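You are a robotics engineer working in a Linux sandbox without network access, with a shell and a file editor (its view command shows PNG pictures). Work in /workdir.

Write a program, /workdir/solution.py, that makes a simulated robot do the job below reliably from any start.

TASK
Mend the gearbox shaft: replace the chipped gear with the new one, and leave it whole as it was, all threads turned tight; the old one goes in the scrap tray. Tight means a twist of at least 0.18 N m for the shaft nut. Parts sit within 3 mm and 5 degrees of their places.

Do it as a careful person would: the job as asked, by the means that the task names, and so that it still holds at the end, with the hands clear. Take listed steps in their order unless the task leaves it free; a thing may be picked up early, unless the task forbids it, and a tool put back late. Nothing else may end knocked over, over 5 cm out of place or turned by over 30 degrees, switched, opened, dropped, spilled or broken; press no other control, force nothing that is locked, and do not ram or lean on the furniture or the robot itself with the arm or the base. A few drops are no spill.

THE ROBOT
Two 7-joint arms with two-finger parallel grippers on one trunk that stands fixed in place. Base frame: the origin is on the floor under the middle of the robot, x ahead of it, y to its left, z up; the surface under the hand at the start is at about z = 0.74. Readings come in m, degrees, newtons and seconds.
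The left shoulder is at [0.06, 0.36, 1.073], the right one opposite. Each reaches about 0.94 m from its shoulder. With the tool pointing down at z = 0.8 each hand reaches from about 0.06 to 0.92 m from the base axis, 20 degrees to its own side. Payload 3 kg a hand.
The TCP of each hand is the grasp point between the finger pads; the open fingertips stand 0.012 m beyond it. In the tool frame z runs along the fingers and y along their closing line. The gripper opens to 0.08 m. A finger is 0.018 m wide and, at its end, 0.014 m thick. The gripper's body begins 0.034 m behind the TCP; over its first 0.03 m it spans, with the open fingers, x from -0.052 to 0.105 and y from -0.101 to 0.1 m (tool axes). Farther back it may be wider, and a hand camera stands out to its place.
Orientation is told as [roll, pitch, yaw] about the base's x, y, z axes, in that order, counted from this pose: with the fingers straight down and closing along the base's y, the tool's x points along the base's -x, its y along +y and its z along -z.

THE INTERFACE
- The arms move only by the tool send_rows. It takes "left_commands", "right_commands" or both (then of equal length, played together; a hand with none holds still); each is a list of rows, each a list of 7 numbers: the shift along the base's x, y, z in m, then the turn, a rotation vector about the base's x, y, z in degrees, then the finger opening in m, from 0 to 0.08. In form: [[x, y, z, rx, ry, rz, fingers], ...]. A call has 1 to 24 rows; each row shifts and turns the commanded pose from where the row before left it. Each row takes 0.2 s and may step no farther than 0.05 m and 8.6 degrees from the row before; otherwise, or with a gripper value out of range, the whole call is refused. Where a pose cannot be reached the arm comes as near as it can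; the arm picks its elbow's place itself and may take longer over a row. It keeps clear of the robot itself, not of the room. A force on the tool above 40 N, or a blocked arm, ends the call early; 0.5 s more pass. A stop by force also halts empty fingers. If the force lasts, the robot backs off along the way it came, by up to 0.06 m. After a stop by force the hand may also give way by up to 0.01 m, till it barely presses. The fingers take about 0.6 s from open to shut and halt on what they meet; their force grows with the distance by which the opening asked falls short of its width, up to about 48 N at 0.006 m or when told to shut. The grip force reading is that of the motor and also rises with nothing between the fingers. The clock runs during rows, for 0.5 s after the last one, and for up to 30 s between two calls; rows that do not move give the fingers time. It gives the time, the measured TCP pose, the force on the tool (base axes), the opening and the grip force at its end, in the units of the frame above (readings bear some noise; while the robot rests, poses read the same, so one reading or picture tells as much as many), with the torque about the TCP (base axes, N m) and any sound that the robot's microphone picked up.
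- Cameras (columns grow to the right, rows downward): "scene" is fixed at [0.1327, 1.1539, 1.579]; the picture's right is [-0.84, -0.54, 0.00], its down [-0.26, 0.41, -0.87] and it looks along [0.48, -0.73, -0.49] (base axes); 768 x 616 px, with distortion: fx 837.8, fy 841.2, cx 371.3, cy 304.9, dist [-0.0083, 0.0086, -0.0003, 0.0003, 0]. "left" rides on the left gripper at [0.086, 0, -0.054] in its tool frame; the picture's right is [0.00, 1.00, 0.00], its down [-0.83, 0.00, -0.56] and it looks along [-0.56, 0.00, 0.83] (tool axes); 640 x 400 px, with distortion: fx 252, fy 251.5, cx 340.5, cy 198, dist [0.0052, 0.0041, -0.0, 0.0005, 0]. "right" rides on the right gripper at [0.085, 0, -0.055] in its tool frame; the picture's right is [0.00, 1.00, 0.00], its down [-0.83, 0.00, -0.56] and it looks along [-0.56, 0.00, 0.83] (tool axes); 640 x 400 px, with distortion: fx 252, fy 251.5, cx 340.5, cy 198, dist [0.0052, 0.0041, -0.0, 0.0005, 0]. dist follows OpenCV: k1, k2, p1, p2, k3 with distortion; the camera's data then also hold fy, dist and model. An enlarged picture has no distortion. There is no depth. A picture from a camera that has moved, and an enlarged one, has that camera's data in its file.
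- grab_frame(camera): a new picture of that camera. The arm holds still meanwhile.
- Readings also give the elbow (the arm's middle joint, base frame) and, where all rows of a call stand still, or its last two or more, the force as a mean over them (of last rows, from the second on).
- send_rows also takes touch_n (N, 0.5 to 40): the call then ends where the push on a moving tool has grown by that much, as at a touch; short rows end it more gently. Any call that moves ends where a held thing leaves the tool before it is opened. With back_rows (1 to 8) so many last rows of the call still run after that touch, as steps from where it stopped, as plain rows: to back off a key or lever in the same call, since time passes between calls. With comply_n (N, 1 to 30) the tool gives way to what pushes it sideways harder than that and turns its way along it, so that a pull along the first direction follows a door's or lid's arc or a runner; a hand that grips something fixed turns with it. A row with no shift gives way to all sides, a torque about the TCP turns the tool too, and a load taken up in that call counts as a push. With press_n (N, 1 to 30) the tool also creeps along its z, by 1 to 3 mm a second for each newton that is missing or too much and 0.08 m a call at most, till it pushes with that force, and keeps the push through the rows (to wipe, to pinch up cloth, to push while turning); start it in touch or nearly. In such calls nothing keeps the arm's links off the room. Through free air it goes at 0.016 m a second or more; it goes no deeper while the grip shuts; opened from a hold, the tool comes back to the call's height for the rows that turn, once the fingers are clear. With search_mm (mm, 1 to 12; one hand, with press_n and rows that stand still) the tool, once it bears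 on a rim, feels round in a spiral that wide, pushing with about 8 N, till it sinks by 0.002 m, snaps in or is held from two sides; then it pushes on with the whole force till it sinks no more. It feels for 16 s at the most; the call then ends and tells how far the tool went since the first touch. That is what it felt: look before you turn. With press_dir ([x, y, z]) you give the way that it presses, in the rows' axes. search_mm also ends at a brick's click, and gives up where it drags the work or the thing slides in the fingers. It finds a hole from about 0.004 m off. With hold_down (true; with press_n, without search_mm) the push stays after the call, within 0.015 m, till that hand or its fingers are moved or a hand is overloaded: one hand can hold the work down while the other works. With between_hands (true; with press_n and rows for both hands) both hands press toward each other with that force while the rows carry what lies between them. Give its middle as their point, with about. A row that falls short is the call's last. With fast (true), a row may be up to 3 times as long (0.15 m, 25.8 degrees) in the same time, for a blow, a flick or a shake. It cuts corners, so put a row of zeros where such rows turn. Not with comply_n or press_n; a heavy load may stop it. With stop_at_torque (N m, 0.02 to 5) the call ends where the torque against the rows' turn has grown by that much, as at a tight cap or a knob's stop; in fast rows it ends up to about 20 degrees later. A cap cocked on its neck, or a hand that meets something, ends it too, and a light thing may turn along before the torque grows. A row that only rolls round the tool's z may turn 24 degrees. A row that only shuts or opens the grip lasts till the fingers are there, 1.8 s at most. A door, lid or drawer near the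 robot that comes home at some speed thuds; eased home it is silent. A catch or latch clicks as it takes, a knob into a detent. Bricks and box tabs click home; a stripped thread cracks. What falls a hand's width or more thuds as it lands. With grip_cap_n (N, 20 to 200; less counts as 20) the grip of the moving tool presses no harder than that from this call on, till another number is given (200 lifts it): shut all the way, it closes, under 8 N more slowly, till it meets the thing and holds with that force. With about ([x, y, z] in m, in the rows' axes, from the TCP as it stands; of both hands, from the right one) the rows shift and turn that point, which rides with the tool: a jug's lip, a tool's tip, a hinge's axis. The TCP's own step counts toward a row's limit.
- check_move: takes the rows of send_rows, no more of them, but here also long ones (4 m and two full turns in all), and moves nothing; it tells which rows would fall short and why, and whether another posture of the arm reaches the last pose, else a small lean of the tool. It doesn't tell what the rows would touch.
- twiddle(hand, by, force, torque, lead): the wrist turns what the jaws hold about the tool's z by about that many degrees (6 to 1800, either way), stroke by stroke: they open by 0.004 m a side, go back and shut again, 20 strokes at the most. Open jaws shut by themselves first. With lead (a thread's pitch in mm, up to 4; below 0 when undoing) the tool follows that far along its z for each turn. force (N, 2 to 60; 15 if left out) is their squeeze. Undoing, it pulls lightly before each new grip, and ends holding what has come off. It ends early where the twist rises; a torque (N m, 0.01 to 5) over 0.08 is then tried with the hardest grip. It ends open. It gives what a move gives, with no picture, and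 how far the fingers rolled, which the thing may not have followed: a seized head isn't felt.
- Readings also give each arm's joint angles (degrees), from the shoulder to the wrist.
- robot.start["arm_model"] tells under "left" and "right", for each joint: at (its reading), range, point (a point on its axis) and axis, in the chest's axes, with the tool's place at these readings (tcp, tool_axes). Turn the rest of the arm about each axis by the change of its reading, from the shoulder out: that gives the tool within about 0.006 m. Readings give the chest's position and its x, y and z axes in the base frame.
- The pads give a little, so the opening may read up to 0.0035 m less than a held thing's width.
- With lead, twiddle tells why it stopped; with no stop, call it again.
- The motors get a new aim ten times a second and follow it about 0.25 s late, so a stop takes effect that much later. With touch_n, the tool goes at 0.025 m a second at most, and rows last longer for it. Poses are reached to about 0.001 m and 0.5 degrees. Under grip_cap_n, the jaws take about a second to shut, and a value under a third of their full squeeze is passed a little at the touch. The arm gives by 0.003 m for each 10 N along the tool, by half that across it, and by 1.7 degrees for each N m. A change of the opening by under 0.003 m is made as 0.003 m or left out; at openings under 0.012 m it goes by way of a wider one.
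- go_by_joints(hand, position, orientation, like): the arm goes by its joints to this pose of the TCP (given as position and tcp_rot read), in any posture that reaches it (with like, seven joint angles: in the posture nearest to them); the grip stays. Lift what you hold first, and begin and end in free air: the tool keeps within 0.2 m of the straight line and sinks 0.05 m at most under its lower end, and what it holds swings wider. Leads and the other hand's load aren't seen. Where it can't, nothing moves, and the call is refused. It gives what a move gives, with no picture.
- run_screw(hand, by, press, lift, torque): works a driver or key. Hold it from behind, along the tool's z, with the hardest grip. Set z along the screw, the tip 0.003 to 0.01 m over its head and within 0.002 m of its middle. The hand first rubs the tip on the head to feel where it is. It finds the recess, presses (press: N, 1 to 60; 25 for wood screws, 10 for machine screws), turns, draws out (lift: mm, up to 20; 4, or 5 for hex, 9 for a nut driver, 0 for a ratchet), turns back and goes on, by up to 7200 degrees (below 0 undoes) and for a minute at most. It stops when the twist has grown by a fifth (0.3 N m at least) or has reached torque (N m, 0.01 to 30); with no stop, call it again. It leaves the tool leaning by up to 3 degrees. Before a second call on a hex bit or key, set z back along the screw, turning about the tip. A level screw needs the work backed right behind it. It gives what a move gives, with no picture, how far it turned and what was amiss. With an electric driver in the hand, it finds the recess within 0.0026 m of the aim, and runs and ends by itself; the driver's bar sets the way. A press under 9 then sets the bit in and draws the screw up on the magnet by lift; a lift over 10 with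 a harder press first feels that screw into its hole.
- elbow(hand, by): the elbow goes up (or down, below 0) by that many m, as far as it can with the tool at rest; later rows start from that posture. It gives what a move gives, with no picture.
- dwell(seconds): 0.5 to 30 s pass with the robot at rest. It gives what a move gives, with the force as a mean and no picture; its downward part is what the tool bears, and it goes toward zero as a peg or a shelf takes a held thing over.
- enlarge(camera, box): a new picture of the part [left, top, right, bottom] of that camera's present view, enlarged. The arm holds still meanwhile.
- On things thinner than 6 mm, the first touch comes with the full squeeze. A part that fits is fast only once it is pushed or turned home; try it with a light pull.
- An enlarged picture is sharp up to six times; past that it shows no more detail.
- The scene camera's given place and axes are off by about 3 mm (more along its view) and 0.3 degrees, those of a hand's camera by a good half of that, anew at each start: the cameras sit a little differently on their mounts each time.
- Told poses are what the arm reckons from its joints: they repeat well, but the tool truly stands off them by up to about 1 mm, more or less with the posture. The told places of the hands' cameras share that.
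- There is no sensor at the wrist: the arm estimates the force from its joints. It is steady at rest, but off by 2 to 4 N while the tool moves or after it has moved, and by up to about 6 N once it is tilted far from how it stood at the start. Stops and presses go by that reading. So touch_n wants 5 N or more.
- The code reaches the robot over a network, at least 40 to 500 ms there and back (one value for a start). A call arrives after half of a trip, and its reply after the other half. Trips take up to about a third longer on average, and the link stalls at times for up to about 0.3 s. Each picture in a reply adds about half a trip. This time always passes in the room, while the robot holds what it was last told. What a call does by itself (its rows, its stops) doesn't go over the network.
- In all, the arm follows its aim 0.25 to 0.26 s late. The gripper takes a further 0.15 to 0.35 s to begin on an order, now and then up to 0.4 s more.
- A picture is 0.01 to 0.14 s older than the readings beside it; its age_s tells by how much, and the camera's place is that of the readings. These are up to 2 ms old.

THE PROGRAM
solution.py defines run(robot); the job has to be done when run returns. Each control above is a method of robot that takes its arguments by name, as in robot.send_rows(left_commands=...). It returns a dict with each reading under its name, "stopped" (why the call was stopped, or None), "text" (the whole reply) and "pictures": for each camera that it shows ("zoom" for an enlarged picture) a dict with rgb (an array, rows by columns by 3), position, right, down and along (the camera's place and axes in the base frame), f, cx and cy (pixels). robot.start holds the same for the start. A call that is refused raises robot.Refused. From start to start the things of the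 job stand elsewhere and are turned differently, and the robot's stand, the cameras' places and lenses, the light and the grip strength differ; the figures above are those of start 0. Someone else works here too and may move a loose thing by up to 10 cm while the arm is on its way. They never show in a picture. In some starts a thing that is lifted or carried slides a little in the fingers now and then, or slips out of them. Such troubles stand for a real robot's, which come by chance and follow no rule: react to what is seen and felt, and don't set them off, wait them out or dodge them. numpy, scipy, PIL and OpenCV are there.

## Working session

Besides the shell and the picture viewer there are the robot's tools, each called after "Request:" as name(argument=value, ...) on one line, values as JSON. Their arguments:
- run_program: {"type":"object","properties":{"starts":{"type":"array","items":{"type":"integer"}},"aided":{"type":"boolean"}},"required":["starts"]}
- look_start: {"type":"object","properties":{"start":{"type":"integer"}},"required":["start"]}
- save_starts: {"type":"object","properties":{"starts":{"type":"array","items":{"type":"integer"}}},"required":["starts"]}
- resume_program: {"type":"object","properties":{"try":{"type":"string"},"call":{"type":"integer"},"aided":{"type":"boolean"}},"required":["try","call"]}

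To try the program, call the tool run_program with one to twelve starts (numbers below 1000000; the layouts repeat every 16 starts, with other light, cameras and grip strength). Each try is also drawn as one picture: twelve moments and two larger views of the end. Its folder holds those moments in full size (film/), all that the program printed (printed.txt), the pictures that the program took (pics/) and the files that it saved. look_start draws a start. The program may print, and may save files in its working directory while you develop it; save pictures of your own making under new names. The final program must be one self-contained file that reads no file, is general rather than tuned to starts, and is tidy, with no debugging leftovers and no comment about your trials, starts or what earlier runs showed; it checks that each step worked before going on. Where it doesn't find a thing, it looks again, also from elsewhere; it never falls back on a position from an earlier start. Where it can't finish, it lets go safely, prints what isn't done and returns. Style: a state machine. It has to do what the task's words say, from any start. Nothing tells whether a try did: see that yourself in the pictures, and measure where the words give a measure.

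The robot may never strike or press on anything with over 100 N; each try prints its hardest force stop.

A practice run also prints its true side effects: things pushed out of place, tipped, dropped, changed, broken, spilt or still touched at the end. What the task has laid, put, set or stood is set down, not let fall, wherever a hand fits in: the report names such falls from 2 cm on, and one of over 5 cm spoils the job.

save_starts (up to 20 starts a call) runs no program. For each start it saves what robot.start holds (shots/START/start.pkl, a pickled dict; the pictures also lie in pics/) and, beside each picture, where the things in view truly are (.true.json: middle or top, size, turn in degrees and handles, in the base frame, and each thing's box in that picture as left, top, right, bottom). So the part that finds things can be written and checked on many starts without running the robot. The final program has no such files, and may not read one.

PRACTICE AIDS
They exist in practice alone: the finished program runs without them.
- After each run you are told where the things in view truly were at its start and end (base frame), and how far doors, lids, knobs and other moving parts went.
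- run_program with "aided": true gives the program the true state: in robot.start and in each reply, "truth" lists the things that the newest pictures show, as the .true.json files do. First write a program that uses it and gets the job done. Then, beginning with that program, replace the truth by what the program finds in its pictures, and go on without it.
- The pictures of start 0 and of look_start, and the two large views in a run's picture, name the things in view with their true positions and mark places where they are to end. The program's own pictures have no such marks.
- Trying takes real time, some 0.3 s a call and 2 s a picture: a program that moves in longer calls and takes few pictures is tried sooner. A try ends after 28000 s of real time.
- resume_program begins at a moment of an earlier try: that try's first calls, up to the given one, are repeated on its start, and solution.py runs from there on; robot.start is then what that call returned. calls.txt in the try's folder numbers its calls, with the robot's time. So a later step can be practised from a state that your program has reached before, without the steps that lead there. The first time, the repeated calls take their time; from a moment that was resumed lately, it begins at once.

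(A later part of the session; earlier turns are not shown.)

```bash
cd /workdir; cat > dev/model.py <<'E'
import numpy as np, pickle, cv2, json
from scipy.spatial.transform import Rotation
UP=np.array([0,0,1.])
DOWNWARD=np.diag([-1.,1,-1])
def turn(axis,deg): return Rotation.from_rotvec(np.multiply.outer(np.radians(deg),np.asarray(axis,float))).as_matrix()
def unit(v): return v/np.linalg.norm(v)
def attitude(az,tilt,roll=0): return turn(UP,az)@turn([0,1,0],-tilt)@turn(UP,180+roll)@DOWNWARD
class Kin:
    def __init__(s,st,h):
        m=st['arm_model'][h]; c=np.array(st['chest position'])
        s.at=np.array(m['at']); s.lo,s.hi=np.array(m['range']).T; s.pt=np.array(m['point'])+c; s.ax=np.array(m['axis']); s.ax/=np.linalg.norm(s.ax,axis=1)[:,None]
        s.tcp=np.array(m['tcp'])+c; s.R=np.array(m['tool_axes']).T
        s.side=1 if h=='left' else -1
        w=s.pt[5]; inner=-s.side*s.ax[5]; back=s.ax[4]*np.sign(s.ax[4]@(s.pt[3]-w)); z=s.R[:,2]
        B=[(3,s.pt[3],.1)]
        B+=[(4,w+inner*a+back*b,r) for a,b,r in [(.05,0,.056),(.08,0,.053),(.085,.05,.04),(.08,.1,.036),(.06,.15,.04),(.02,.2,.06),(0,.26,.06)]]
        j7=s.tcp-.207*z
        B+=[(5,w,.055),(5,(w+j7)/2,.055),(5,j7+.012*z,.052),(5,j7-.035*z,.052)]
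        T=[((0,0,-.125),.046),((0,0,-.155),.046),((0,.07,-.125),.024),((0,-.07,-.125),.024)]
        T+=[((0,y,-.053),.0195) for y in np.linspace(-.085,.085,11)]+[((0,y,-.08),.025) for y in np.linspace(-.08,.08,7)]
        T+=[((x,y,-.04),.006) for x in(-.012,.012) for y in np.linspace(-.096,.096,9)]
        T+=[((.093,0,-.064),.021),((.06,0,-.078),.012),((-.039,0,-.066),.019),((-.039,0,-.085),.019)]
        B+=[(6,s.tcp+s.R@np.array(p),r) for p,r in T]
        s.link=np.array([b[0] for b in B]);s.c=np.array([b[1] for b in B]);s.r=np.array([b[2] for b in B])
    def frames(s,q):
        n=len(q);R=np.tile(np.eye(3),(n,1,1));t=np.zeros((n,3));Rs=[];ts=[]
        for i in range(7):
            r=turn(s.ax[i],q[:,i]-s.at[i]);t=t+np.einsum('nij,nj->ni',R,s.pt[i]-r@s.pt[i]);R=R@r;Rs.append(R);ts.append(t)
        return np.stack(Rs,1),np.stack(ts,1)
    def balls(s,q):
        R,t=s.frames(q);return np.einsum('nkij,kj->nki',R[:,s.link],s.c)+t[:,s.link]
    def ik(s,p,Rt,q,it=60,margin=3):
        q=q.astype(float).copy();lo=s.lo+margin;hi=s.hi-margin;lo[3]=max(lo[3],36)
        free=np.ones_like(q)
        for k in range(it+1):
            R,t=s.frames(q);tcp=R[:,6]@s.tcp+t[:,6];Rc=R[:,6]@s.R
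            e=np.c_[p-tcp,.2*Rotation.from_matrix(Rt@Rc.transpose(0,2,1)).as_rotvec()]
            if k==it:break
            A=np.einsum('nkij,kj->nki',R,s.ax);P=np.einsum('nkij,kj->nki',R,s.pt)+t
            J=np.concatenate([np.cross(A,tcp[:,None]-P),.2*A],2)
            for _ in range(2):
                d=np.degrees(J@np.linalg.solve(J.transpose(0,2,1)@J+1e-4*np.eye(6),e[...,None]))[...,0]
                J=J*~(((q<=lo)&(d<0))|((q>=hi)&(d>0)))[...,None]
            q=np.clip(q+d*np.minimum(1,15/(np.abs(d).max(1,keepdims=True)+1e-9)),lo,hi)
        return q,np.linalg.norm(e,axis=1)
    def clear(s,q,posts,table=.74):
        b=s.balls(q);d=(b[...,2]-s.r-table).min(1)
        for x,y,r,top in posts:
            d=np.minimum(d,(np.hypot(np.maximum(np.hypot(b[...,0]-x,b[...,1]-y)-r,0),np.maximum(b[...,2]-top,0))-s.r).min(1))
        return d
if __name__=='__main__':
    ims=[]
    for n in [4,10,12,13]:
        st=pickle.load(open(f'shots/{n}/start.pkl','rb'));c=st['pictures']['scene'];im=c['rgb'][...,::-1].copy()
        for h,col in(('left',(0,0,255)),('right',(0,255,0))):
            k=Kin(st,h);b=k.balls(k.at[None])[0];d=b-c['position'];z=d@c['along']
            for u,v,r,zz in zip(c['cx']+c['f']*(d@c['right'])/z,c['cy']+c['f']*(d@c['down'])/z,k.r*c['f']/z,z):
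                if zz>.1:cv2.circle(im,(int(u),int(v)),int(r),col,1)
        ims.append(im)
    cv2.imwrite('v/a.png',np.vstack([np.hstack(ims[:2]),np.hstack(ims[2:])]))
E
python3 dev/model.py
```

```text
(no output)
```

View /workdir/v/a.png

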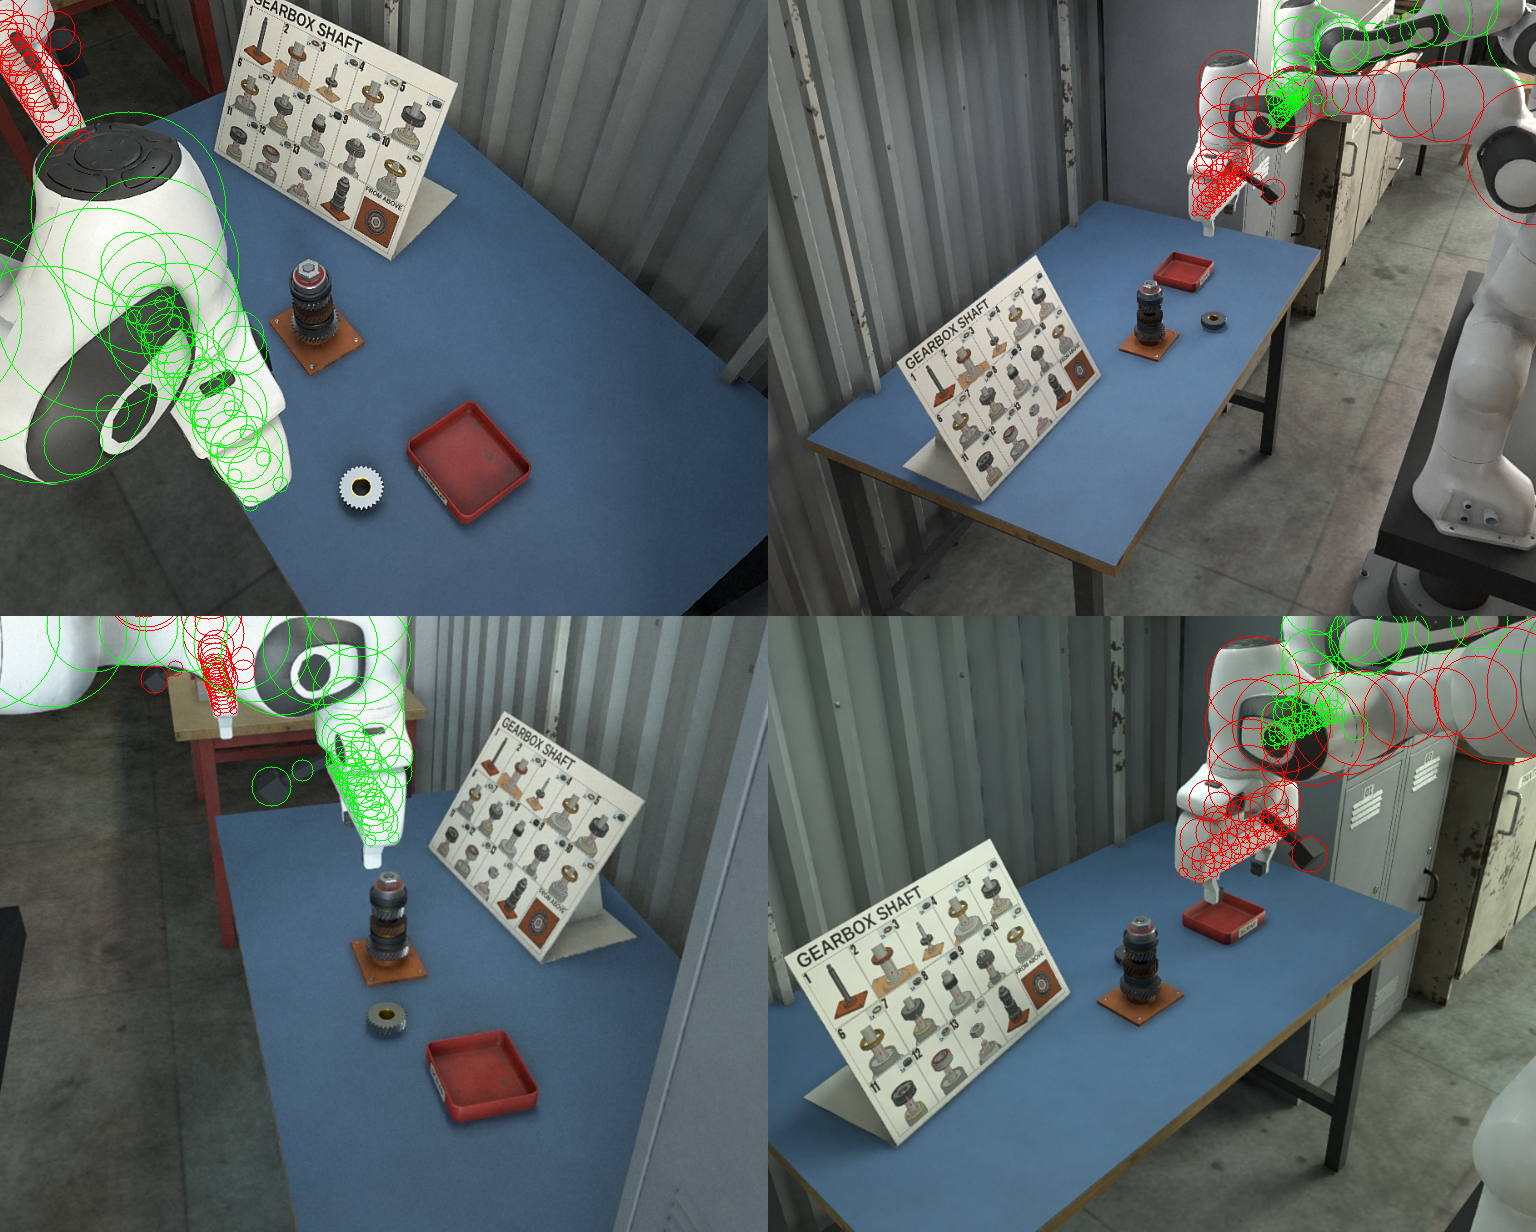

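View /workdir/runs/010_start8/film.png

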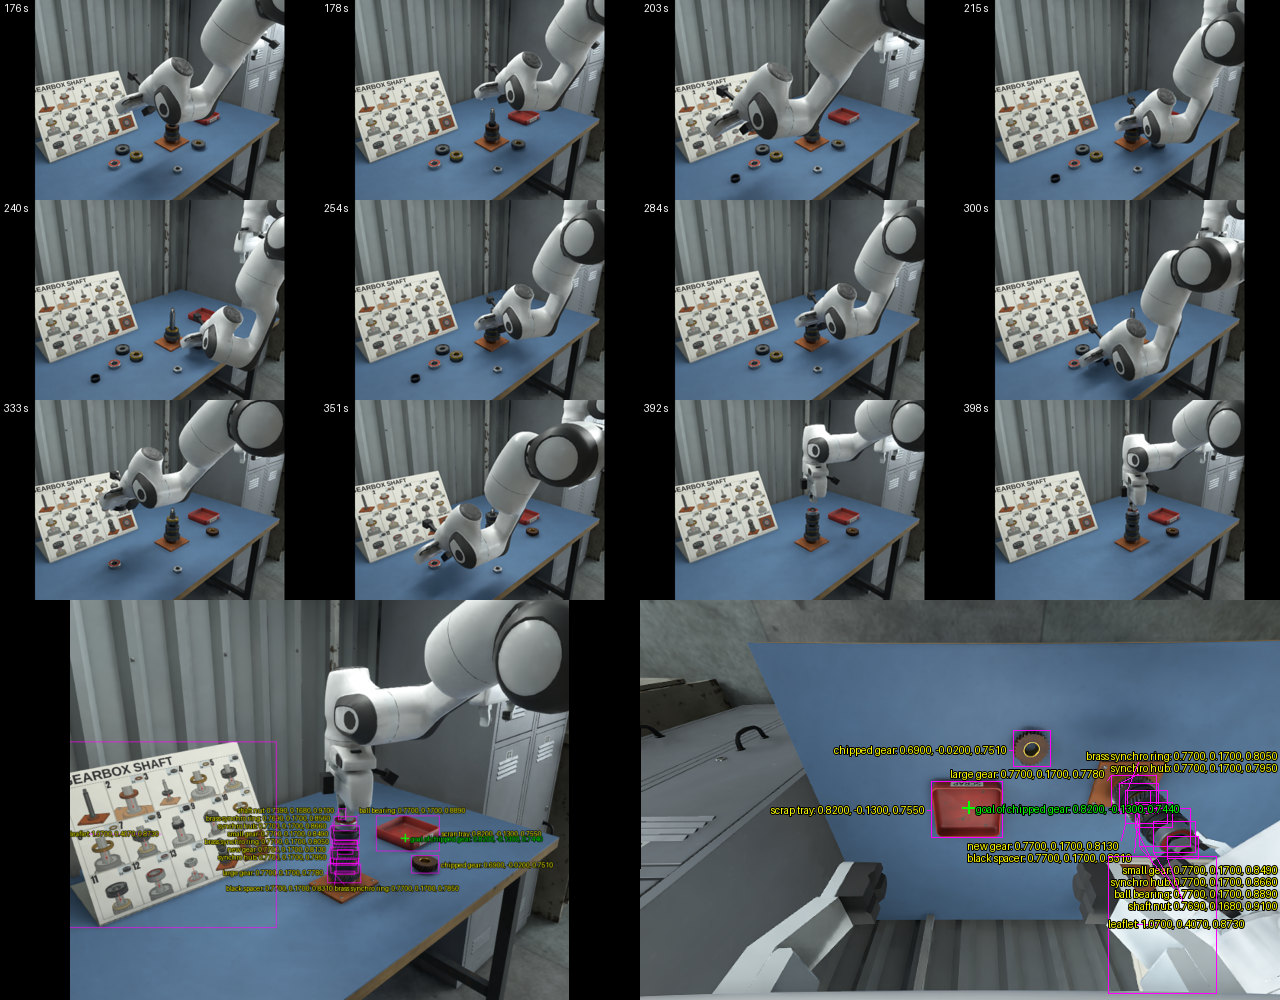

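```bash
cd /workdir; ls; ls dev runs; cat dev/lib.py; cat dev/model.py
```

```text
dev
pics
runs
shots
solution.py
start0
v
dev:
e1.py
e2.py
e3.py
e4.py
e5.py
kin.py
lib.py
model.py
mont.py

runs:
002_start8
003_start8
004_start8
005_start8
006_start8
007_start8
008_start8
009_start8
010_start8
011_start8
012_start8
013_start8
import numpy as np, cv2, time
from scipy.spatial.transform import Rotation as Ro
np.set_printoptions(precision=4,suppress=True,linewidth=200)
R0=np.diag([-1.,1,-1])
Z=np.array([0,0,1.])
def rot(a,deg):
    a=np.asarray(a,float); return Ro.from_rotvec(a/np.linalg.norm(a)*np.radians(deg)).as_matrix()
def side(az,tilt):
    return rot([0,0,1],az)@rot([0,1,0],-tilt)@rot([0,0,1],180)@R0
def rpy(R): return Ro.from_matrix(R@R0.T).as_euler('xyz',degrees=True)
class Arm:
    def __init__(s,robot,h):
        s.r=robot;s.h=h;s.take(robot.start);s.cp=s.p.copy();s.cR=s.R.copy();s.g=min(0.08,s.open) if s.gf<5 else 0.0
    def take(s,o):
        h=s.h;s.o=o;s.p=np.array(o[h+'_position']);s.R=Ro.from_euler('xyz',o[h+'_tcp_rot'],degrees=True).as_matrix()@R0
        s.f=np.array(o[h+'_ft_force']);s.t=np.array(o[h+'_wrist_torque']);s.open=o[h+'_opening'];s.gf=o[h+'_grasp_force'];s.q=np.array(o[h+'_joint angles'])
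    def show(s,n=''):
        extra=[l for l in s.o['text'].split('\n') if not l.startswith(('left_','right_','chest','clock')) and 'joints allow' not in l and 'stops so far' not in l]
        print(f"[{s.o['clock']:.1f}] {n} p{s.p} e{((s.p-s.cp)*1000).round(1)} re{np.degrees(Ro.from_matrix(s.R@s.cR.T).as_rotvec()).round(1)} f{s.f} t{s.t} o{s.open} g{s.gf} q{s.q.round(0)} {[e[:90] for e in extra] or ''}")
    def sync(s): s.cp=s.p.copy();s.cR=s.R.copy()
    def rows(s,rows,n='',**k):
        o=s.r.send_rows(**{s.h+'_commands':[[float(x) for x in r] for r in rows]},**k);s.take(o)
        for r in rows:
            s.cp=s.cp+np.array(r[:3]);s.cR=Ro.from_rotvec(np.radians(r[3:6])).as_matrix()@s.cR
        s.show(n)
        if o['stopped'] or 'press_n' in k or 'comply_n' in k: s.sync()
        return o
    def move(s,p=None,R=None,g=None,step=0.03,astep=8,hold=0,n='',**k):
        p=s.cp if p is None else np.array(p,float);R=s.cR if R is None else R
        if g is not None:s.g=g
        d=p-s.cp;w=np.degrees(Ro.from_matrix(R@s.cR.T).as_rotvec())
        N=max(1,int(np.ceil(max(np.linalg.norm(d)/step,np.linalg.norm(w)/astep))))
        rows=[[*(d/N),*(w/N),s.g]]*N+[[0]*6+[s.g]]*hold
        for i in range(0,len(rows),24):
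            o=s.rows(rows[i:i+24],n,**k)
            if o['stopped']:break
        return o
    def grip(s,g,n=1,**k):
        s.g=g;return s.rows([[0]*6+[g]]*n,'grip',**k)
    def joints(s,p,R,like=None):
        k={} if like is None else dict(like=list(map(float,like)))
        o=s.r.go_by_joints(hand=s.h,position=list(map(float,p)),orientation=list(map(float,rpy(R))),**k);s.take(o);s.cp=np.array(p,float);s.cR=R;s.show('joints');return o
    def call(s,name,**k):
        o=getattr(s.r,name)(**k);s.take(o);s.show(name);return o
def proj(c,P):
    d=np.asarray(P)-c['position'];z=d@c['along']
    return np.stack([c['cx']+c['f']*(d@c['right'])/z,c['cy']+c.get('fy',c['f'])*(d@c['down'])/z],-1)
def zoom(robot,cam,c,P,rad):
    u=proj(c,P);r=rad*c['f']/((np.asarray(P)-c['position'])@c['along'])
    H,W=c['rgb'].shape[:2]
    return robot.enlarge(camera=cam,box=[max(0,int(u[0]-r)),max(0,int(u[1]-r)),min(W,int(u[0]+r)),min(H,int(u[1]+r))])
def tr(o,*names):
    for t in o.get('truth',[]) if isinstance(o.get('truth'),list) else o.get('truth',{}).get('things',[]):
        if 'centre' in t and (not names or any(n in t['name'] for n in names)): print('    T',t['name'],t['centre'],t['yaw'],t['tilt'],t['foot_top_z'])
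import numpy as np, pickle, cv2, json
from scipy.spatial.transform import Rotation
UP=np.array([0,0,1.])
DOWNWARD=np.diag([-1.,1,-1])
def turn(axis,deg): return Rotation.from_rotvec(np.multiply.outer(np.radians(deg),np.asarray(axis,float))).as_matrix()
def unit(v): return v/np.linalg.norm(v)
def attitude(az,tilt,roll=0): return turn(UP,az)@turn([0,1,0],-tilt)@turn(UP,180+roll)@DOWNWARD
class Kin:
    def __init__(s,st,h):
        m=st['arm_model'][h]; c=np.array(st['chest position'])
        s.at=np.array(m['at']); s.lo,s.hi=np.array(m['range']).T; s.pt=np.array(m['point'])+c; s.ax=np.array(m['axis']); s.ax/=np.linalg.norm(s.ax,axis=1)[:,None]
        s.tcp=np.array(m['tcp'])+c; s.R=np.array(m['tool_axes']).T
        s.side=1 if h=='left' else -1
        w=s.pt[5]; inner=-s.side*s.ax[5]; back=s.ax[4]*np.sign(s.ax[4]@(s.pt[3]-w)); z=s.R[:,2]
        B=[(3,s.pt[3],.1)]
        B+=[(4,w+inner*a+back*b,r) for a,b,r in [(.05,0,.056),(.08,0,.053),(.085,.05,.04),(.08,.1,.036),(.06,.15,.04),(.02,.2,.06),(0,.26,.06)]]
        j7=s.tcp-.207*z
        B+=[(5,w,.055),(5,(w+j7)/2,.055),(5,j7+.012*z,.052),(5,j7-.035*z,.052)]
        T=[((0,0,-.125),.046),((0,0,-.155),.046),((0,.07,-.125),.024),((0,-.07,-.125),.024)]
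        T+=[((0,y,-.053),.0195) for y in np.linspace(-.085,.085,11)]+[((0,y,-.08),.025) for y in np.linspace(-.08,.08,7)]
        T+=[((x,y,-.04),.006) for x in(-.012,.012) for y in np.linspace(-.096,.096,9)]
        T+=[((.093,0,-.064),.021),((.06,0,-.078),.012),((-.039,0,-.066),.019),((-.039,0,-.085),.019)]
        B+=[(6,s.tcp+s.R@np.array(p),r) for p,r in T]
        s.link=np.array([b[0] for b in B]);s.c=np.array([b[1] for b in B]);s.r=np.array([b[2] for b in B])
    def frames(s,q):
        n=len(q);R=np.tile(np.eye(3),(n,1,1));t=np.zeros((n,3));Rs=[];ts=[]
        for i in range(7):
            r=turn(s.ax[i],q[:,i]-s.at[i]);t=t+np.einsum('nij,nj->ni',R,s.pt[i]-r@s.pt[i]);R=R@r;Rs.append(R);ts.append(t)
        return np.stack(Rs,1),np.stack(ts,1)
    def balls(s,q):
        R,t=s.frames(q);return np.einsum('nkij,kj->nki',R[:,s.link],s.c)+t[:,s.link]
    def ik(s,p,Rt,q,it=60,margin=3):
        q=q.astype(float).copy();lo=s.lo+margin;hi=s.hi-margin;lo[3]=max(lo[3],36)
        free=np.ones_like(q)
        for k in range(it+1):
            R,t=s.frames(q);tcp=R[:,6]@s.tcp+t[:,6];Rc=R[:,6]@s.R
            e=np.c_[p-tcp,.2*Rotation.from_matrix(Rt@Rc.transpose(0,2,1)).as_rotvec()]
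            if k==it:break
            A=np.einsum('nkij,kj->nki',R,s.ax);P=np.einsum('nkij,kj->nki',R,s.pt)+t
            J=np.concatenate([np.cross(A,tcp[:,None]-P),.2*A],2)
            for _ in range(2):
                d=np.degrees(J@np.linalg.solve(J.transpose(0,2,1)@J+1e-4*np.eye(6),e[...,None]))[...,0]
                J=J*~(((q<=lo)&(d<0))|((q>=hi)&(d>0)))[...,None]
            q=np.clip(q+d*np.minimum(1,15/(np.abs(d).max(1,keepdims=True)+1e-9)),lo,hi)
        return q,np.linalg.norm(e,axis=1)
    def clear(s,q,posts,table=.74):
        b=s.balls(q);d=(b[...,2]-s.r-table).min(1)
        for x,y,r,top in posts:
            d=np.minimum(d,(np.hypot(np.maximum(np.hypot(b[...,0]-x,b[...,1]-y)-r,0),np.maximum(b[...,2]-top,0))-s.r).min(1))
        return d
if __name__=='__main__':
    ims=[]
    for n in [4,10,12,13]:
        st=pickle.load(open(f'shots/{n}/start.pkl','rb'));c=st['pictures']['scene'];im=c['rgb'][...,::-1].copy()
        for h,col in(('left',(0,0,255)),('right',(0,255,0))):
            k=Kin(st,h);b=k.balls(k.at[None])[0];d=b-c['position'];z=d@c['along']
            for u,v,r,zz in zip(c['cx']+c['f']*(d@c['right'])/z,c['cy']+c['f']*(d@c['down'])/z,k.r*c['f']/z,z):
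                if zz>.1:cv2.circle(im,(int(u),int(v)),int(r),col,1)
        ims.append(im)
    cv2.imwrite('v/a.png',np.vstack([np.hstack(ims[:2]),np.hstack(ims[2:])]))
```

```bash
cd /workdir; for f in dev/e*.py; do echo "#### $f"; cat $f; done; cat dev/mont.py
```

```text
#### dev/e1.py
def run(robot):
    print(type(robot.start['truth']))
    sc=robot.start['pictures']['scene']
    a=Arm(robot,'left')
    S=np.array([.77,.17,0])
    t=time.time()
    o=a.move(a.p+[0.05,0,0]); print(o.keys()); print(o['text']); print(time.time()-t)
    a.joints(S+Z*1.0,side(0,0),[12,44,4,79,-3,57,-165]); print(time.time()-t)
    robot.grab_frame(camera='left'); print(time.time()-t)
    zoom(robot,'scene',sc,S+Z*1.03,.16)
    a.move(S+Z*0.93)
    robot.grab_frame(camera='left')
    a.move(S+Z*0.93,side(-15,50))
    a.move(hold=3)
    o=robot.grab_frame(camera='left');print(o.keys(),o['text'])
    zoom(robot,'left',o['pictures']['left'],S+Z*0.9,.04)
    zoom(robot,'scene',sc,S+Z*.95,.16)
    a.move(S+Z*0.93,side(0,0),g=0.05)
    a.move(S+Z*0.9015,touch_n=8,step=0.005)
    a.grip(0)
    a.move(hold=3)
    zoom(robot,'scene',sc,S+Z*.9,.06)
    o=a.call('twiddle',hand='left',by=-360,lead=-2,force=30,torque=0.6);print(o['text']); print(time.time()-t)
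    tr(zoom(robot,'scene',sc,S+Z*.9,.06),'nut')
#### dev/e2.py
def run(robot):
    sc=robot.start['pictures']['scene']
    a=Arm(robot,'left')
    S=np.array([.77,.17,0])
    t=time.time()
    a.joints(S+Z*1.0,side(0,0),[12,44,4,79,-3,57,-165]); print(time.time()-t)
    zoom(robot,'scene',sc,S+Z*1.05,.12)
    a.move(R=side(47,0))
    zoom(robot,'scene',sc,S+Z*1.05,.12)
    a.move(S+Z*0.92,side(0,0),g=0.046)
    a.move(S+Z*0.9015,step=0.005)
    for i in range(14):
        a.grip(0)
        a.rows([[0,0,.00125/13,0,0,300/13,0]]*13,'undo')
        tr(zoom(robot,'scene',sc,S+Z*.9,.06),'nut')
        if i>7:
            a.rows([[0,0,.0015,0,0,0,0]]*2,'pull')
            if a.f[2]>-5:break
            a.rows([[0,0,-.0015,0,0,0,0]]*2,'unpull')
        a.rows([[0]*6+[.046]]+[[0,0,0,0,0,-300/13,.046]]*13,'back')
        print(time.time()-t)
    a.g=0
    a.move(a.cp+Z*.03,step=.005,touch_n=10)
    tr(zoom(robot,'scene',sc,S+Z*.9,.06),'nut')
    o=robot.grab_frame(camera='left')
    zoom(robot,'left',o['pictures']['left'],S+Z*0.92,.04)
#### dev/e3.py
def run(robot):
    sc=robot.grab_frame(camera='scene')['pictures']['scene']
    class RR: pass
    robot.start.update(robot.dwell(seconds=0.5))
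    a=Arm(robot,'left')
    S=np.array([.77,.17,0]);SH=np.array([.06,.36,0])
    t=time.time()
    def hz(P,r=.04):
        o=robot.grab_frame(camera='left');return zoom(robot,'left',o['pictures']['left'],P,r)
    a.rows([[0,0,0,0,0,-300/13,0]]*13,'back')
    a.move([.62,.30,.97]);a.move([.62,.30,.765]);a.move([.62,.30,.745],step=.002,touch_n=6)
    tr(zoom(robot,'scene',sc,a.p,.06),'nut')
    a.grip(.05);a.move([.62,.30,.97],g=.08)
    T=50
    def pose(P,z):
        d=(P-SH)[:2];az=np.degrees(np.arctan2(d[1],d[0]));d=np.r_[d/np.linalg.norm(d),0]
        return P-0.003*d+Z*z,side(az,T)
    parts=[('bearing',.891,.872,[.80,.45]),('hub',.869,.857,[.86,.37]),('small',.847,.838,[.78,.36]),('spacer',.840,.824,[.86,.27]),('chipped',.819,.801,[.79,.28])]
    for n,zg,zf,pk in parts:
        pk=np.r_[pk,0]
        a.move(*pose(S,.95),g=.08,n='over '+n);a.move(*pose(S,.925));
        tr(hz(S+Z*.89),n)
        o=a.move(*pose(S,zg),step=.005,touch_n=8,n='down')
        if o['stopped']:
            zoom(robot,'scene',sc,S+Z*.87,.1);return
        a.grip(0)
        tr(hz(S+Z*zg),n)
        o=a.move(*pose(S,zg+.915-zf),step=.005,touch_n=25,n='up')
        tr(hz(a.p),n)
        if o['stopped']:
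            zoom(robot,'scene',sc,S+Z*.87,.1);return
        a.move(*pose(pk,.95));a.move(*pose(pk,.75+zg-zf));a.move(*pose(pk,.735+zg-zf),step=.002,touch_n=6,n='set')
        a.grip(.08)
        tr(hz(a.p),n)
        a.move(*pose(pk,.95))
        print(time.time()-t)
    a.move(*pose(S,.95));a.move(*pose(S,.925));hz(S+Z*.89,.025)
    a.move([.6,.3,1.15],side(0,0))
    tr(zoom(robot,'scene',sc,S+Z*.86,.06))
    robot.grab_frame(camera='scene')
#### dev/e4.py
def run(robot):
    sc=robot.grab_frame(camera='scene')['pictures']['scene']
    a=Arm(robot,'left')
    S=np.array([.77,.17,0]);SH=np.array([.06,.36,0])
    t=time.time()
    def hz(P,r=.04):
        o=robot.grab_frame(camera='left');return zoom(robot,'left',o['pictures']['left'],P,r)
    def pose(P,z,e=0.004,T=45,da=0):
        d=(P-SH)[:2];az=np.degrees(np.arctan2(d[1],d[0]))+da;d=rot(Z,az)[:,0]
        return P-e*d+Z*z,side(az,T)
    parts=[('spacer',.8405,.824,[.78,.54]),('chipped',.8225,.801,[.69,-.02])]
    for n,zg,zf,pk in parts:
        pk=np.r_[pk,0]
        a.move(*pose(S,.95),g=.08,n='over '+n)
        a.joints(*pose(S,.94),[15,33,0,112,0,-10,-180])
        o=a.move(*pose(S,zg),step=.005,touch_n=8,n='down')
        a.grip(0)
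        o=a.move(*pose(S,zg+.915-zf),step=.005,touch_n=25,n='up')
        tr(hz(a.p),n)
        a.move(*pose(pk,.95));a.move(*pose(pk,.75+zg-zf));a.move(*pose(pk,.735+zg-zf),step=.002,touch_n=6,n='set')
        a.grip(.08)
        a.move(*pose(pk,.95))
    parts=[('new',.8225,.801,[.667,.117],41,0),('spacer',.8405,.824,[.781,.54],45,0),('small',.849,.838,[.781,.36],45,0),('hub',.871,.857,[.86,.37],40,0),('bearing',.891,.872,[.80,.449],40,0)]
    for n,zg,zf,pk,T,da in parts:
        pk=np.r_[pk,0];k=dict(T=T,da=da)
        a.move(*pose(pk,.95,**k),g=.08,n='over '+n)
        a.joints(*pose(pk,.94,**k),[-np.degrees(np.arctan2(pk[1]-.36,pk[0]-.06)),33,0,112,0,-10,-180])
        a.move(*pose(pk,.80,**k));tr(hz(pk+Z*.76),n)
        a.move(*pose(pk,.74+zg-zf,**k),step=.005,touch_n=8);a.grip(0)
        a.move(*pose(pk,.95,**k))
        a.joints(*pose(S,.95,**k),[15,33,0,112,0,-10,-180])
        a.move(*pose(S,zg+.91-zf,**k));tr(hz(a.p),n)
        o=a.move(*pose(S,zg-.005,**k),step=.003,touch_n=8,n='insert')
        tr(zoom(robot,'scene',sc,S+Z*.85,.08),n)
        if a.p[2]>zg+.003:
            a.rows([[0]*7]*10,'search',press_n=15,search_mm=4,press_dir=[0,0,-1])
            tr(zoom(robot,'scene',sc,S+Z*.85,.08),n)
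        a.grip(.08)
        a.move(*pose(S,.925,**k),step=.01);tr(hz(S+Z*.87),n);a.move(*pose(S,.95,**k))
        print(time.time()-t)
    a.move([.62,.3,.95],side(0,0),g=.05);a.move([.62,.3,.79]);hz([.62,.3,.75]);a.move([.62,.3,.7545],step=.005);a.grip(0);a.move([.62,.3,.95])
    a.joints(S+Z*.95,side(240,0),[15,40,0,77,0,60,75])
    a.move(S+Z*.925);tr(hz(a.p),'nut')
    a.move(S+Z*.905,step=.002,touch_n=6);tr(hz(a.p),'nut')
    a.call('dwell',seconds=.5)
#### dev/e5.py
def run(robot):
    sc=robot.grab_frame(camera='scene')['pictures']['scene']
    a=Arm(robot,'left')
    S=np.array([.77,.17,0]);SH=np.array([.06,.36,0])
    a.rows([[0]*6+[.046]]+[[0,0,0,0,0,20,.046]]*9,'back');a.grip(0)
    for i in range(14):
        o=a.rows([[0,0,-.001/12,0,0,-20,0]]*12,'do',stop_at_torque=.35)
        if o['stopped']:
            tr(zoom(robot,'scene',sc,S+Z*.9,.06),'nut')
            if a.p[2]<.9025:break
        a.rows([[0]*6+[.046]]+[[0,0,0,0,0,20,.046]]*(3*int((100-a.q[6])/60)),'back')
        a.grip(0)
    a.call('dwell',seconds=.5)
    a.g=0
    for i in range(16):
        a.rows([[0,0,0,0,0,-1.5,0],[0]*7,[0]*7],'tight')
        if i%2:tr(zoom(robot,'scene',sc,S+Z*.9,.06),'nut')
    for i in range(16):
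        a.rows([[0,0,0,0,0,2,0],[0]*7,[0]*7],'loose')
        if i%2:tr(zoom(robot,'scene',sc,S+Z*.9,.06),'nut')
import sys,cv2,numpy as np
out,cols,w=sys.argv[1],int(sys.argv[2]),int(sys.argv[3]);ims=[]
for f in sys.argv[4:]:
    im=cv2.imread(f);im=cv2.resize(im,(w,int(im.shape[0]*w/im.shape[1])),interpolation=cv2.INTER_AREA)
    cv2.putText(im,f.split('/')[1][:14]+' '+f.split('/')[-1][:-4],(4,16),0,.5,(0,255,255),1);ims.append(im)
h=max(i.shape[0] for i in ims);ims=[np.pad(i,((0,h-i.shape[0]),(0,0),(0,0))) for i in ims]
while len(ims)%cols:ims.append(ims[0]*0)
cv2.imwrite(out,np.vstack([np.hstack(ims[i:i+cols]) for i in range(0,len(ims),cols)]))
```

```bash
cd /workdir; for r in 003 005 008 009 010; do echo $r; ls runs/${r}_start8/pics | grep png | tr '\n' ' '; echo; done; cat shots/8/pics/*scene*.true.json | head -c 5000; ls shots/8/pics; cat runs/010_start8/pics/$(ls runs/010_start8/pics | grep json | head -3 | tail -1)
```

```text
003
000_left.png 000_right.png 000_scene.png 004_left.png 005_zoom.png 007_left.png 011_left.png 012_zoom.png 013_zoom.png 019_zoom.png 022_zoom.png 
005
000_left.png 000_right.png 000_scene.png 002_zoom.png 005_zoom.png 011_zoom.png 016_zoom.png 021_zoom.png 027_zoom.png 033_zoom.png 038_zoom.png 043_zoom.png 049_zoom.png 055_zoom.png 058_zoom.png 059_left.png 060_zoom.png 
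008
062_zoom.png 063_scene.png 070_zoom.png 076_left.png 077_zoom.png 081_left.png 082_zoom.png 085_left.png 086_zoom.png 092_left.png 093_zoom.png 098_left.png 099_zoom.png 102_left.png 103_zoom.png 106_left.png 107_zoom.png 113_left.png 114_zoom.png 118_left.png 119_zoom.png 123_left.png 124_zoom.png 126_left.png 127_zoom.png 133_left.png 134_zoom.png 139_left.png 140_zoom.png 143_left.png 144_zoom.png 146_left.png 147_zoom.png 148_zoom.png 
009
139_scene.png 142_left.png 143_zoom.png 149_left.png 150_zoom.png 152_left.png 153_zoom.png 159_left.png 160_zoom.png 165_left.png 166_zoom.png 172_left.png 173_zoom.png 175_left.png 176_zoom.png 182_left.png 183_zoom.png 187_left.png 188_zoom.png 190_zoom.png 191_zoom.png 192_scene.png 
010
139_scene.png 146_left.png 147_zoom.png 160_left.png 161_zoom.png 171_left.png 172_zoom.png 179_left.png 180_zoom.png 184_zoom.png 187_left.png 188_zoom.png 193_left.png 194_zoom.png 201_left.png 202_zoom.png 206_zoom.png 209_left.png 210_zoom.png 215_left.png 216_zoom.png 223_left.png 224_zoom.png 226_zoom.png 228_zoom.png 232_left.png 233_zoom.png 238_left.png 239_zoom.png 246_left.png 247_zoom.png 249_zoom.png 252_left.png 253_zoom.png 258_left.png 259_zoom.png 266_left.png 267_zoom.png 269_zoom.png 272_zoom.png 275_left.png 276_zoom.png 280_left.png 281_zoom.png 288_left.png 289_zoom.png 291_left.png 292_zoom.png 
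{"time_s": 0.0, "things": [{"name": "large gear", "centre": [0.77, 0.17, 0.778], "size": [0.072, 0.072, 0.022], "yaw": -90.0, "tilt": 0, "foot_top_z": [0.767, 0.789], "box": [396, 406, 447, 435]}, {"name": "brass synchro ring", "centre": [0.77, 0.17, 0.785], "size": [0.049, 0.049, 0.008], "yaw": -90.0, "tilt": 0, "foot_top_z": [0.781, 0.789], "box": [407, 417, 438, 422]}, {"name": "synchro hub", "centre": [0.77, 0.17, 0.795], "size": [0.059, 0.059, 0.018], "yaw": -90.0, "tilt": 0, "foot_top_z": [0.786, 0.804], "box": [401, 397, 443, 420]}, {"name": "brass synchro ring", "centre": [0.77, 0.17, 0.805], "size": [0.049, 0.049, 0.008], "yaw": -90.0, "tilt": 0, "foot_top_z": [0.801, 0.809], "box": [405, 399, 440, 408]}, {"name": "new gear", "centre": [0.667, 0.117, 0.751], "size": [0.06, 0.06, 0.022], "yaw": -2.0, "tilt": 0, "foot_top_z": [0.74, 0.762], "box": [480, 429, 525, 461]}, {"name": "black spacer", "centre": [0.77, 0.17, 0.831], "size": [0.032, 0.032, 0.014], "yaw": -90.0, "tilt": 0, "foot_top_z": [0.824, 0.838], "box": [411, 384, 434, 391]}, {"name": "small gear", "centre": [0.77, 0.17, 0.849], "size": [0.053, 0.053, 0.022], "yaw": -90.0, "tilt": 0, "foot_top_z": [0.838, 0.86], "box": [404, 369, 442, 385]}, {"name": "brass synchro ring", "centre": [0.77, 0.17, 0.856], "size": [0.049, 0.049, 0.008], "yaw": -90.0, "tilt": 0, "foot_top_z": [0.852, 0.86], "box": [407, 370, 439, 376]}, {"name": "synchro hub", "centre": [0.77, 0.17, 0.866], "size": [0.059, 0.059, 0.018], "yaw": -90.0, "tilt": 0, "foot_top_z": [0.857, 0.875], "box": [401, 348, 445, 374]}, {"name": "ball bearing", "centre": [0.77, 0.17, 0.88], "size": [0.047, 0.047, 0.015], "yaw": -90.0, "tilt": 0, "foot_top_z": [0.872, 0.887], "box": [406, 340, 441, 360]}, {"name": "shaft nut", "centre": [0.77, 0.17, 0.895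], "size": [0.03, 0.035, 0.013], "yaw": -90.0, "tilt": 0, "foot_top_z": [0.888, 0.901], "box": [411, 331, 436, 348]}, {"name": "chipped gear", "centre": [0.77, 0.17, 0.813], "size": [0.06, 0.06, 0.022], "yaw": -90.0, "tilt": 0, "foot_top_z": [0.801, 0.824], "box": [400, 380, 444, 405]}, {"name": "scrap tray", "top": [0.82, -0.13, 0.744], "size": [0.12, 0.11], "yaw": -90.0}, {"name": "scrap tray", "centre": [0.82, -0.13, 0.755], "size": [0.13, 0.12, 0.03], "yaw": -90.0, "tilt": 0, "foot_top_z": [0.74, 0.77], "box": [471, 332, 568, 386]}]}000_left.json
000_left.png
000_left.true.json
000_right.json
000_right.png
000_right.true.json
000_scene.json
000_scene.png
000_scene.true.json
{"position": [0.7874, 0.1663, 1.0317], "right": [-0.258, -0.9662, -0.0033], "down": [-0.949, 0.2541, -0.1867], "along": [0.1812, -0.045, -0.9824], "f": 494.0, "cx": 314.2, "cy": 1.9, "age_s": 0.022}
```

View /workdir/start0/pics/000_scene.png

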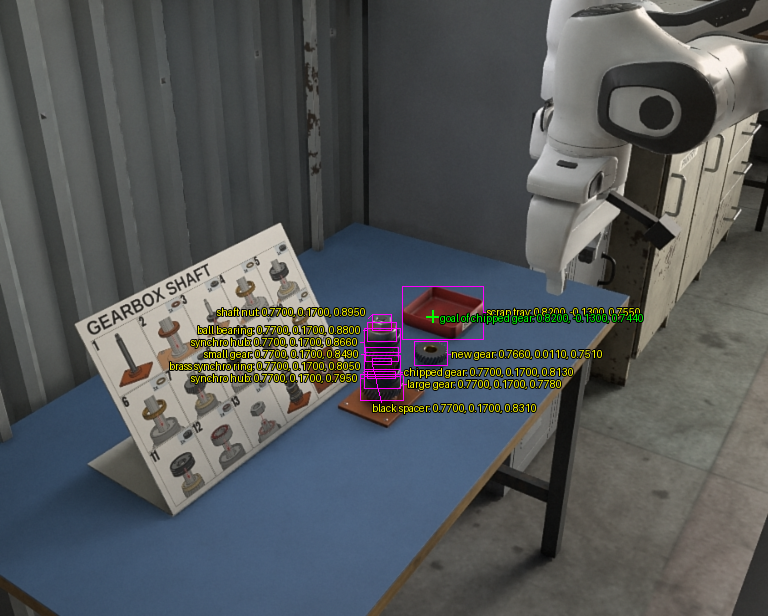

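```bash
cd /workdir; python dev/mont.py v/a.png 4 480 $(for i in $(seq 0 15); do echo shots/$i/pics/000_scene.png; done); python dev/mont.py v/b.png 5 384 $(for i in 147 161 172 180 188 194 202 210 216 224 233 239 247 253 259 267 276 281 289 292; do echo runs/010_start8/pics/${i}_zoom.png; done)
```

```text
(no output)
```

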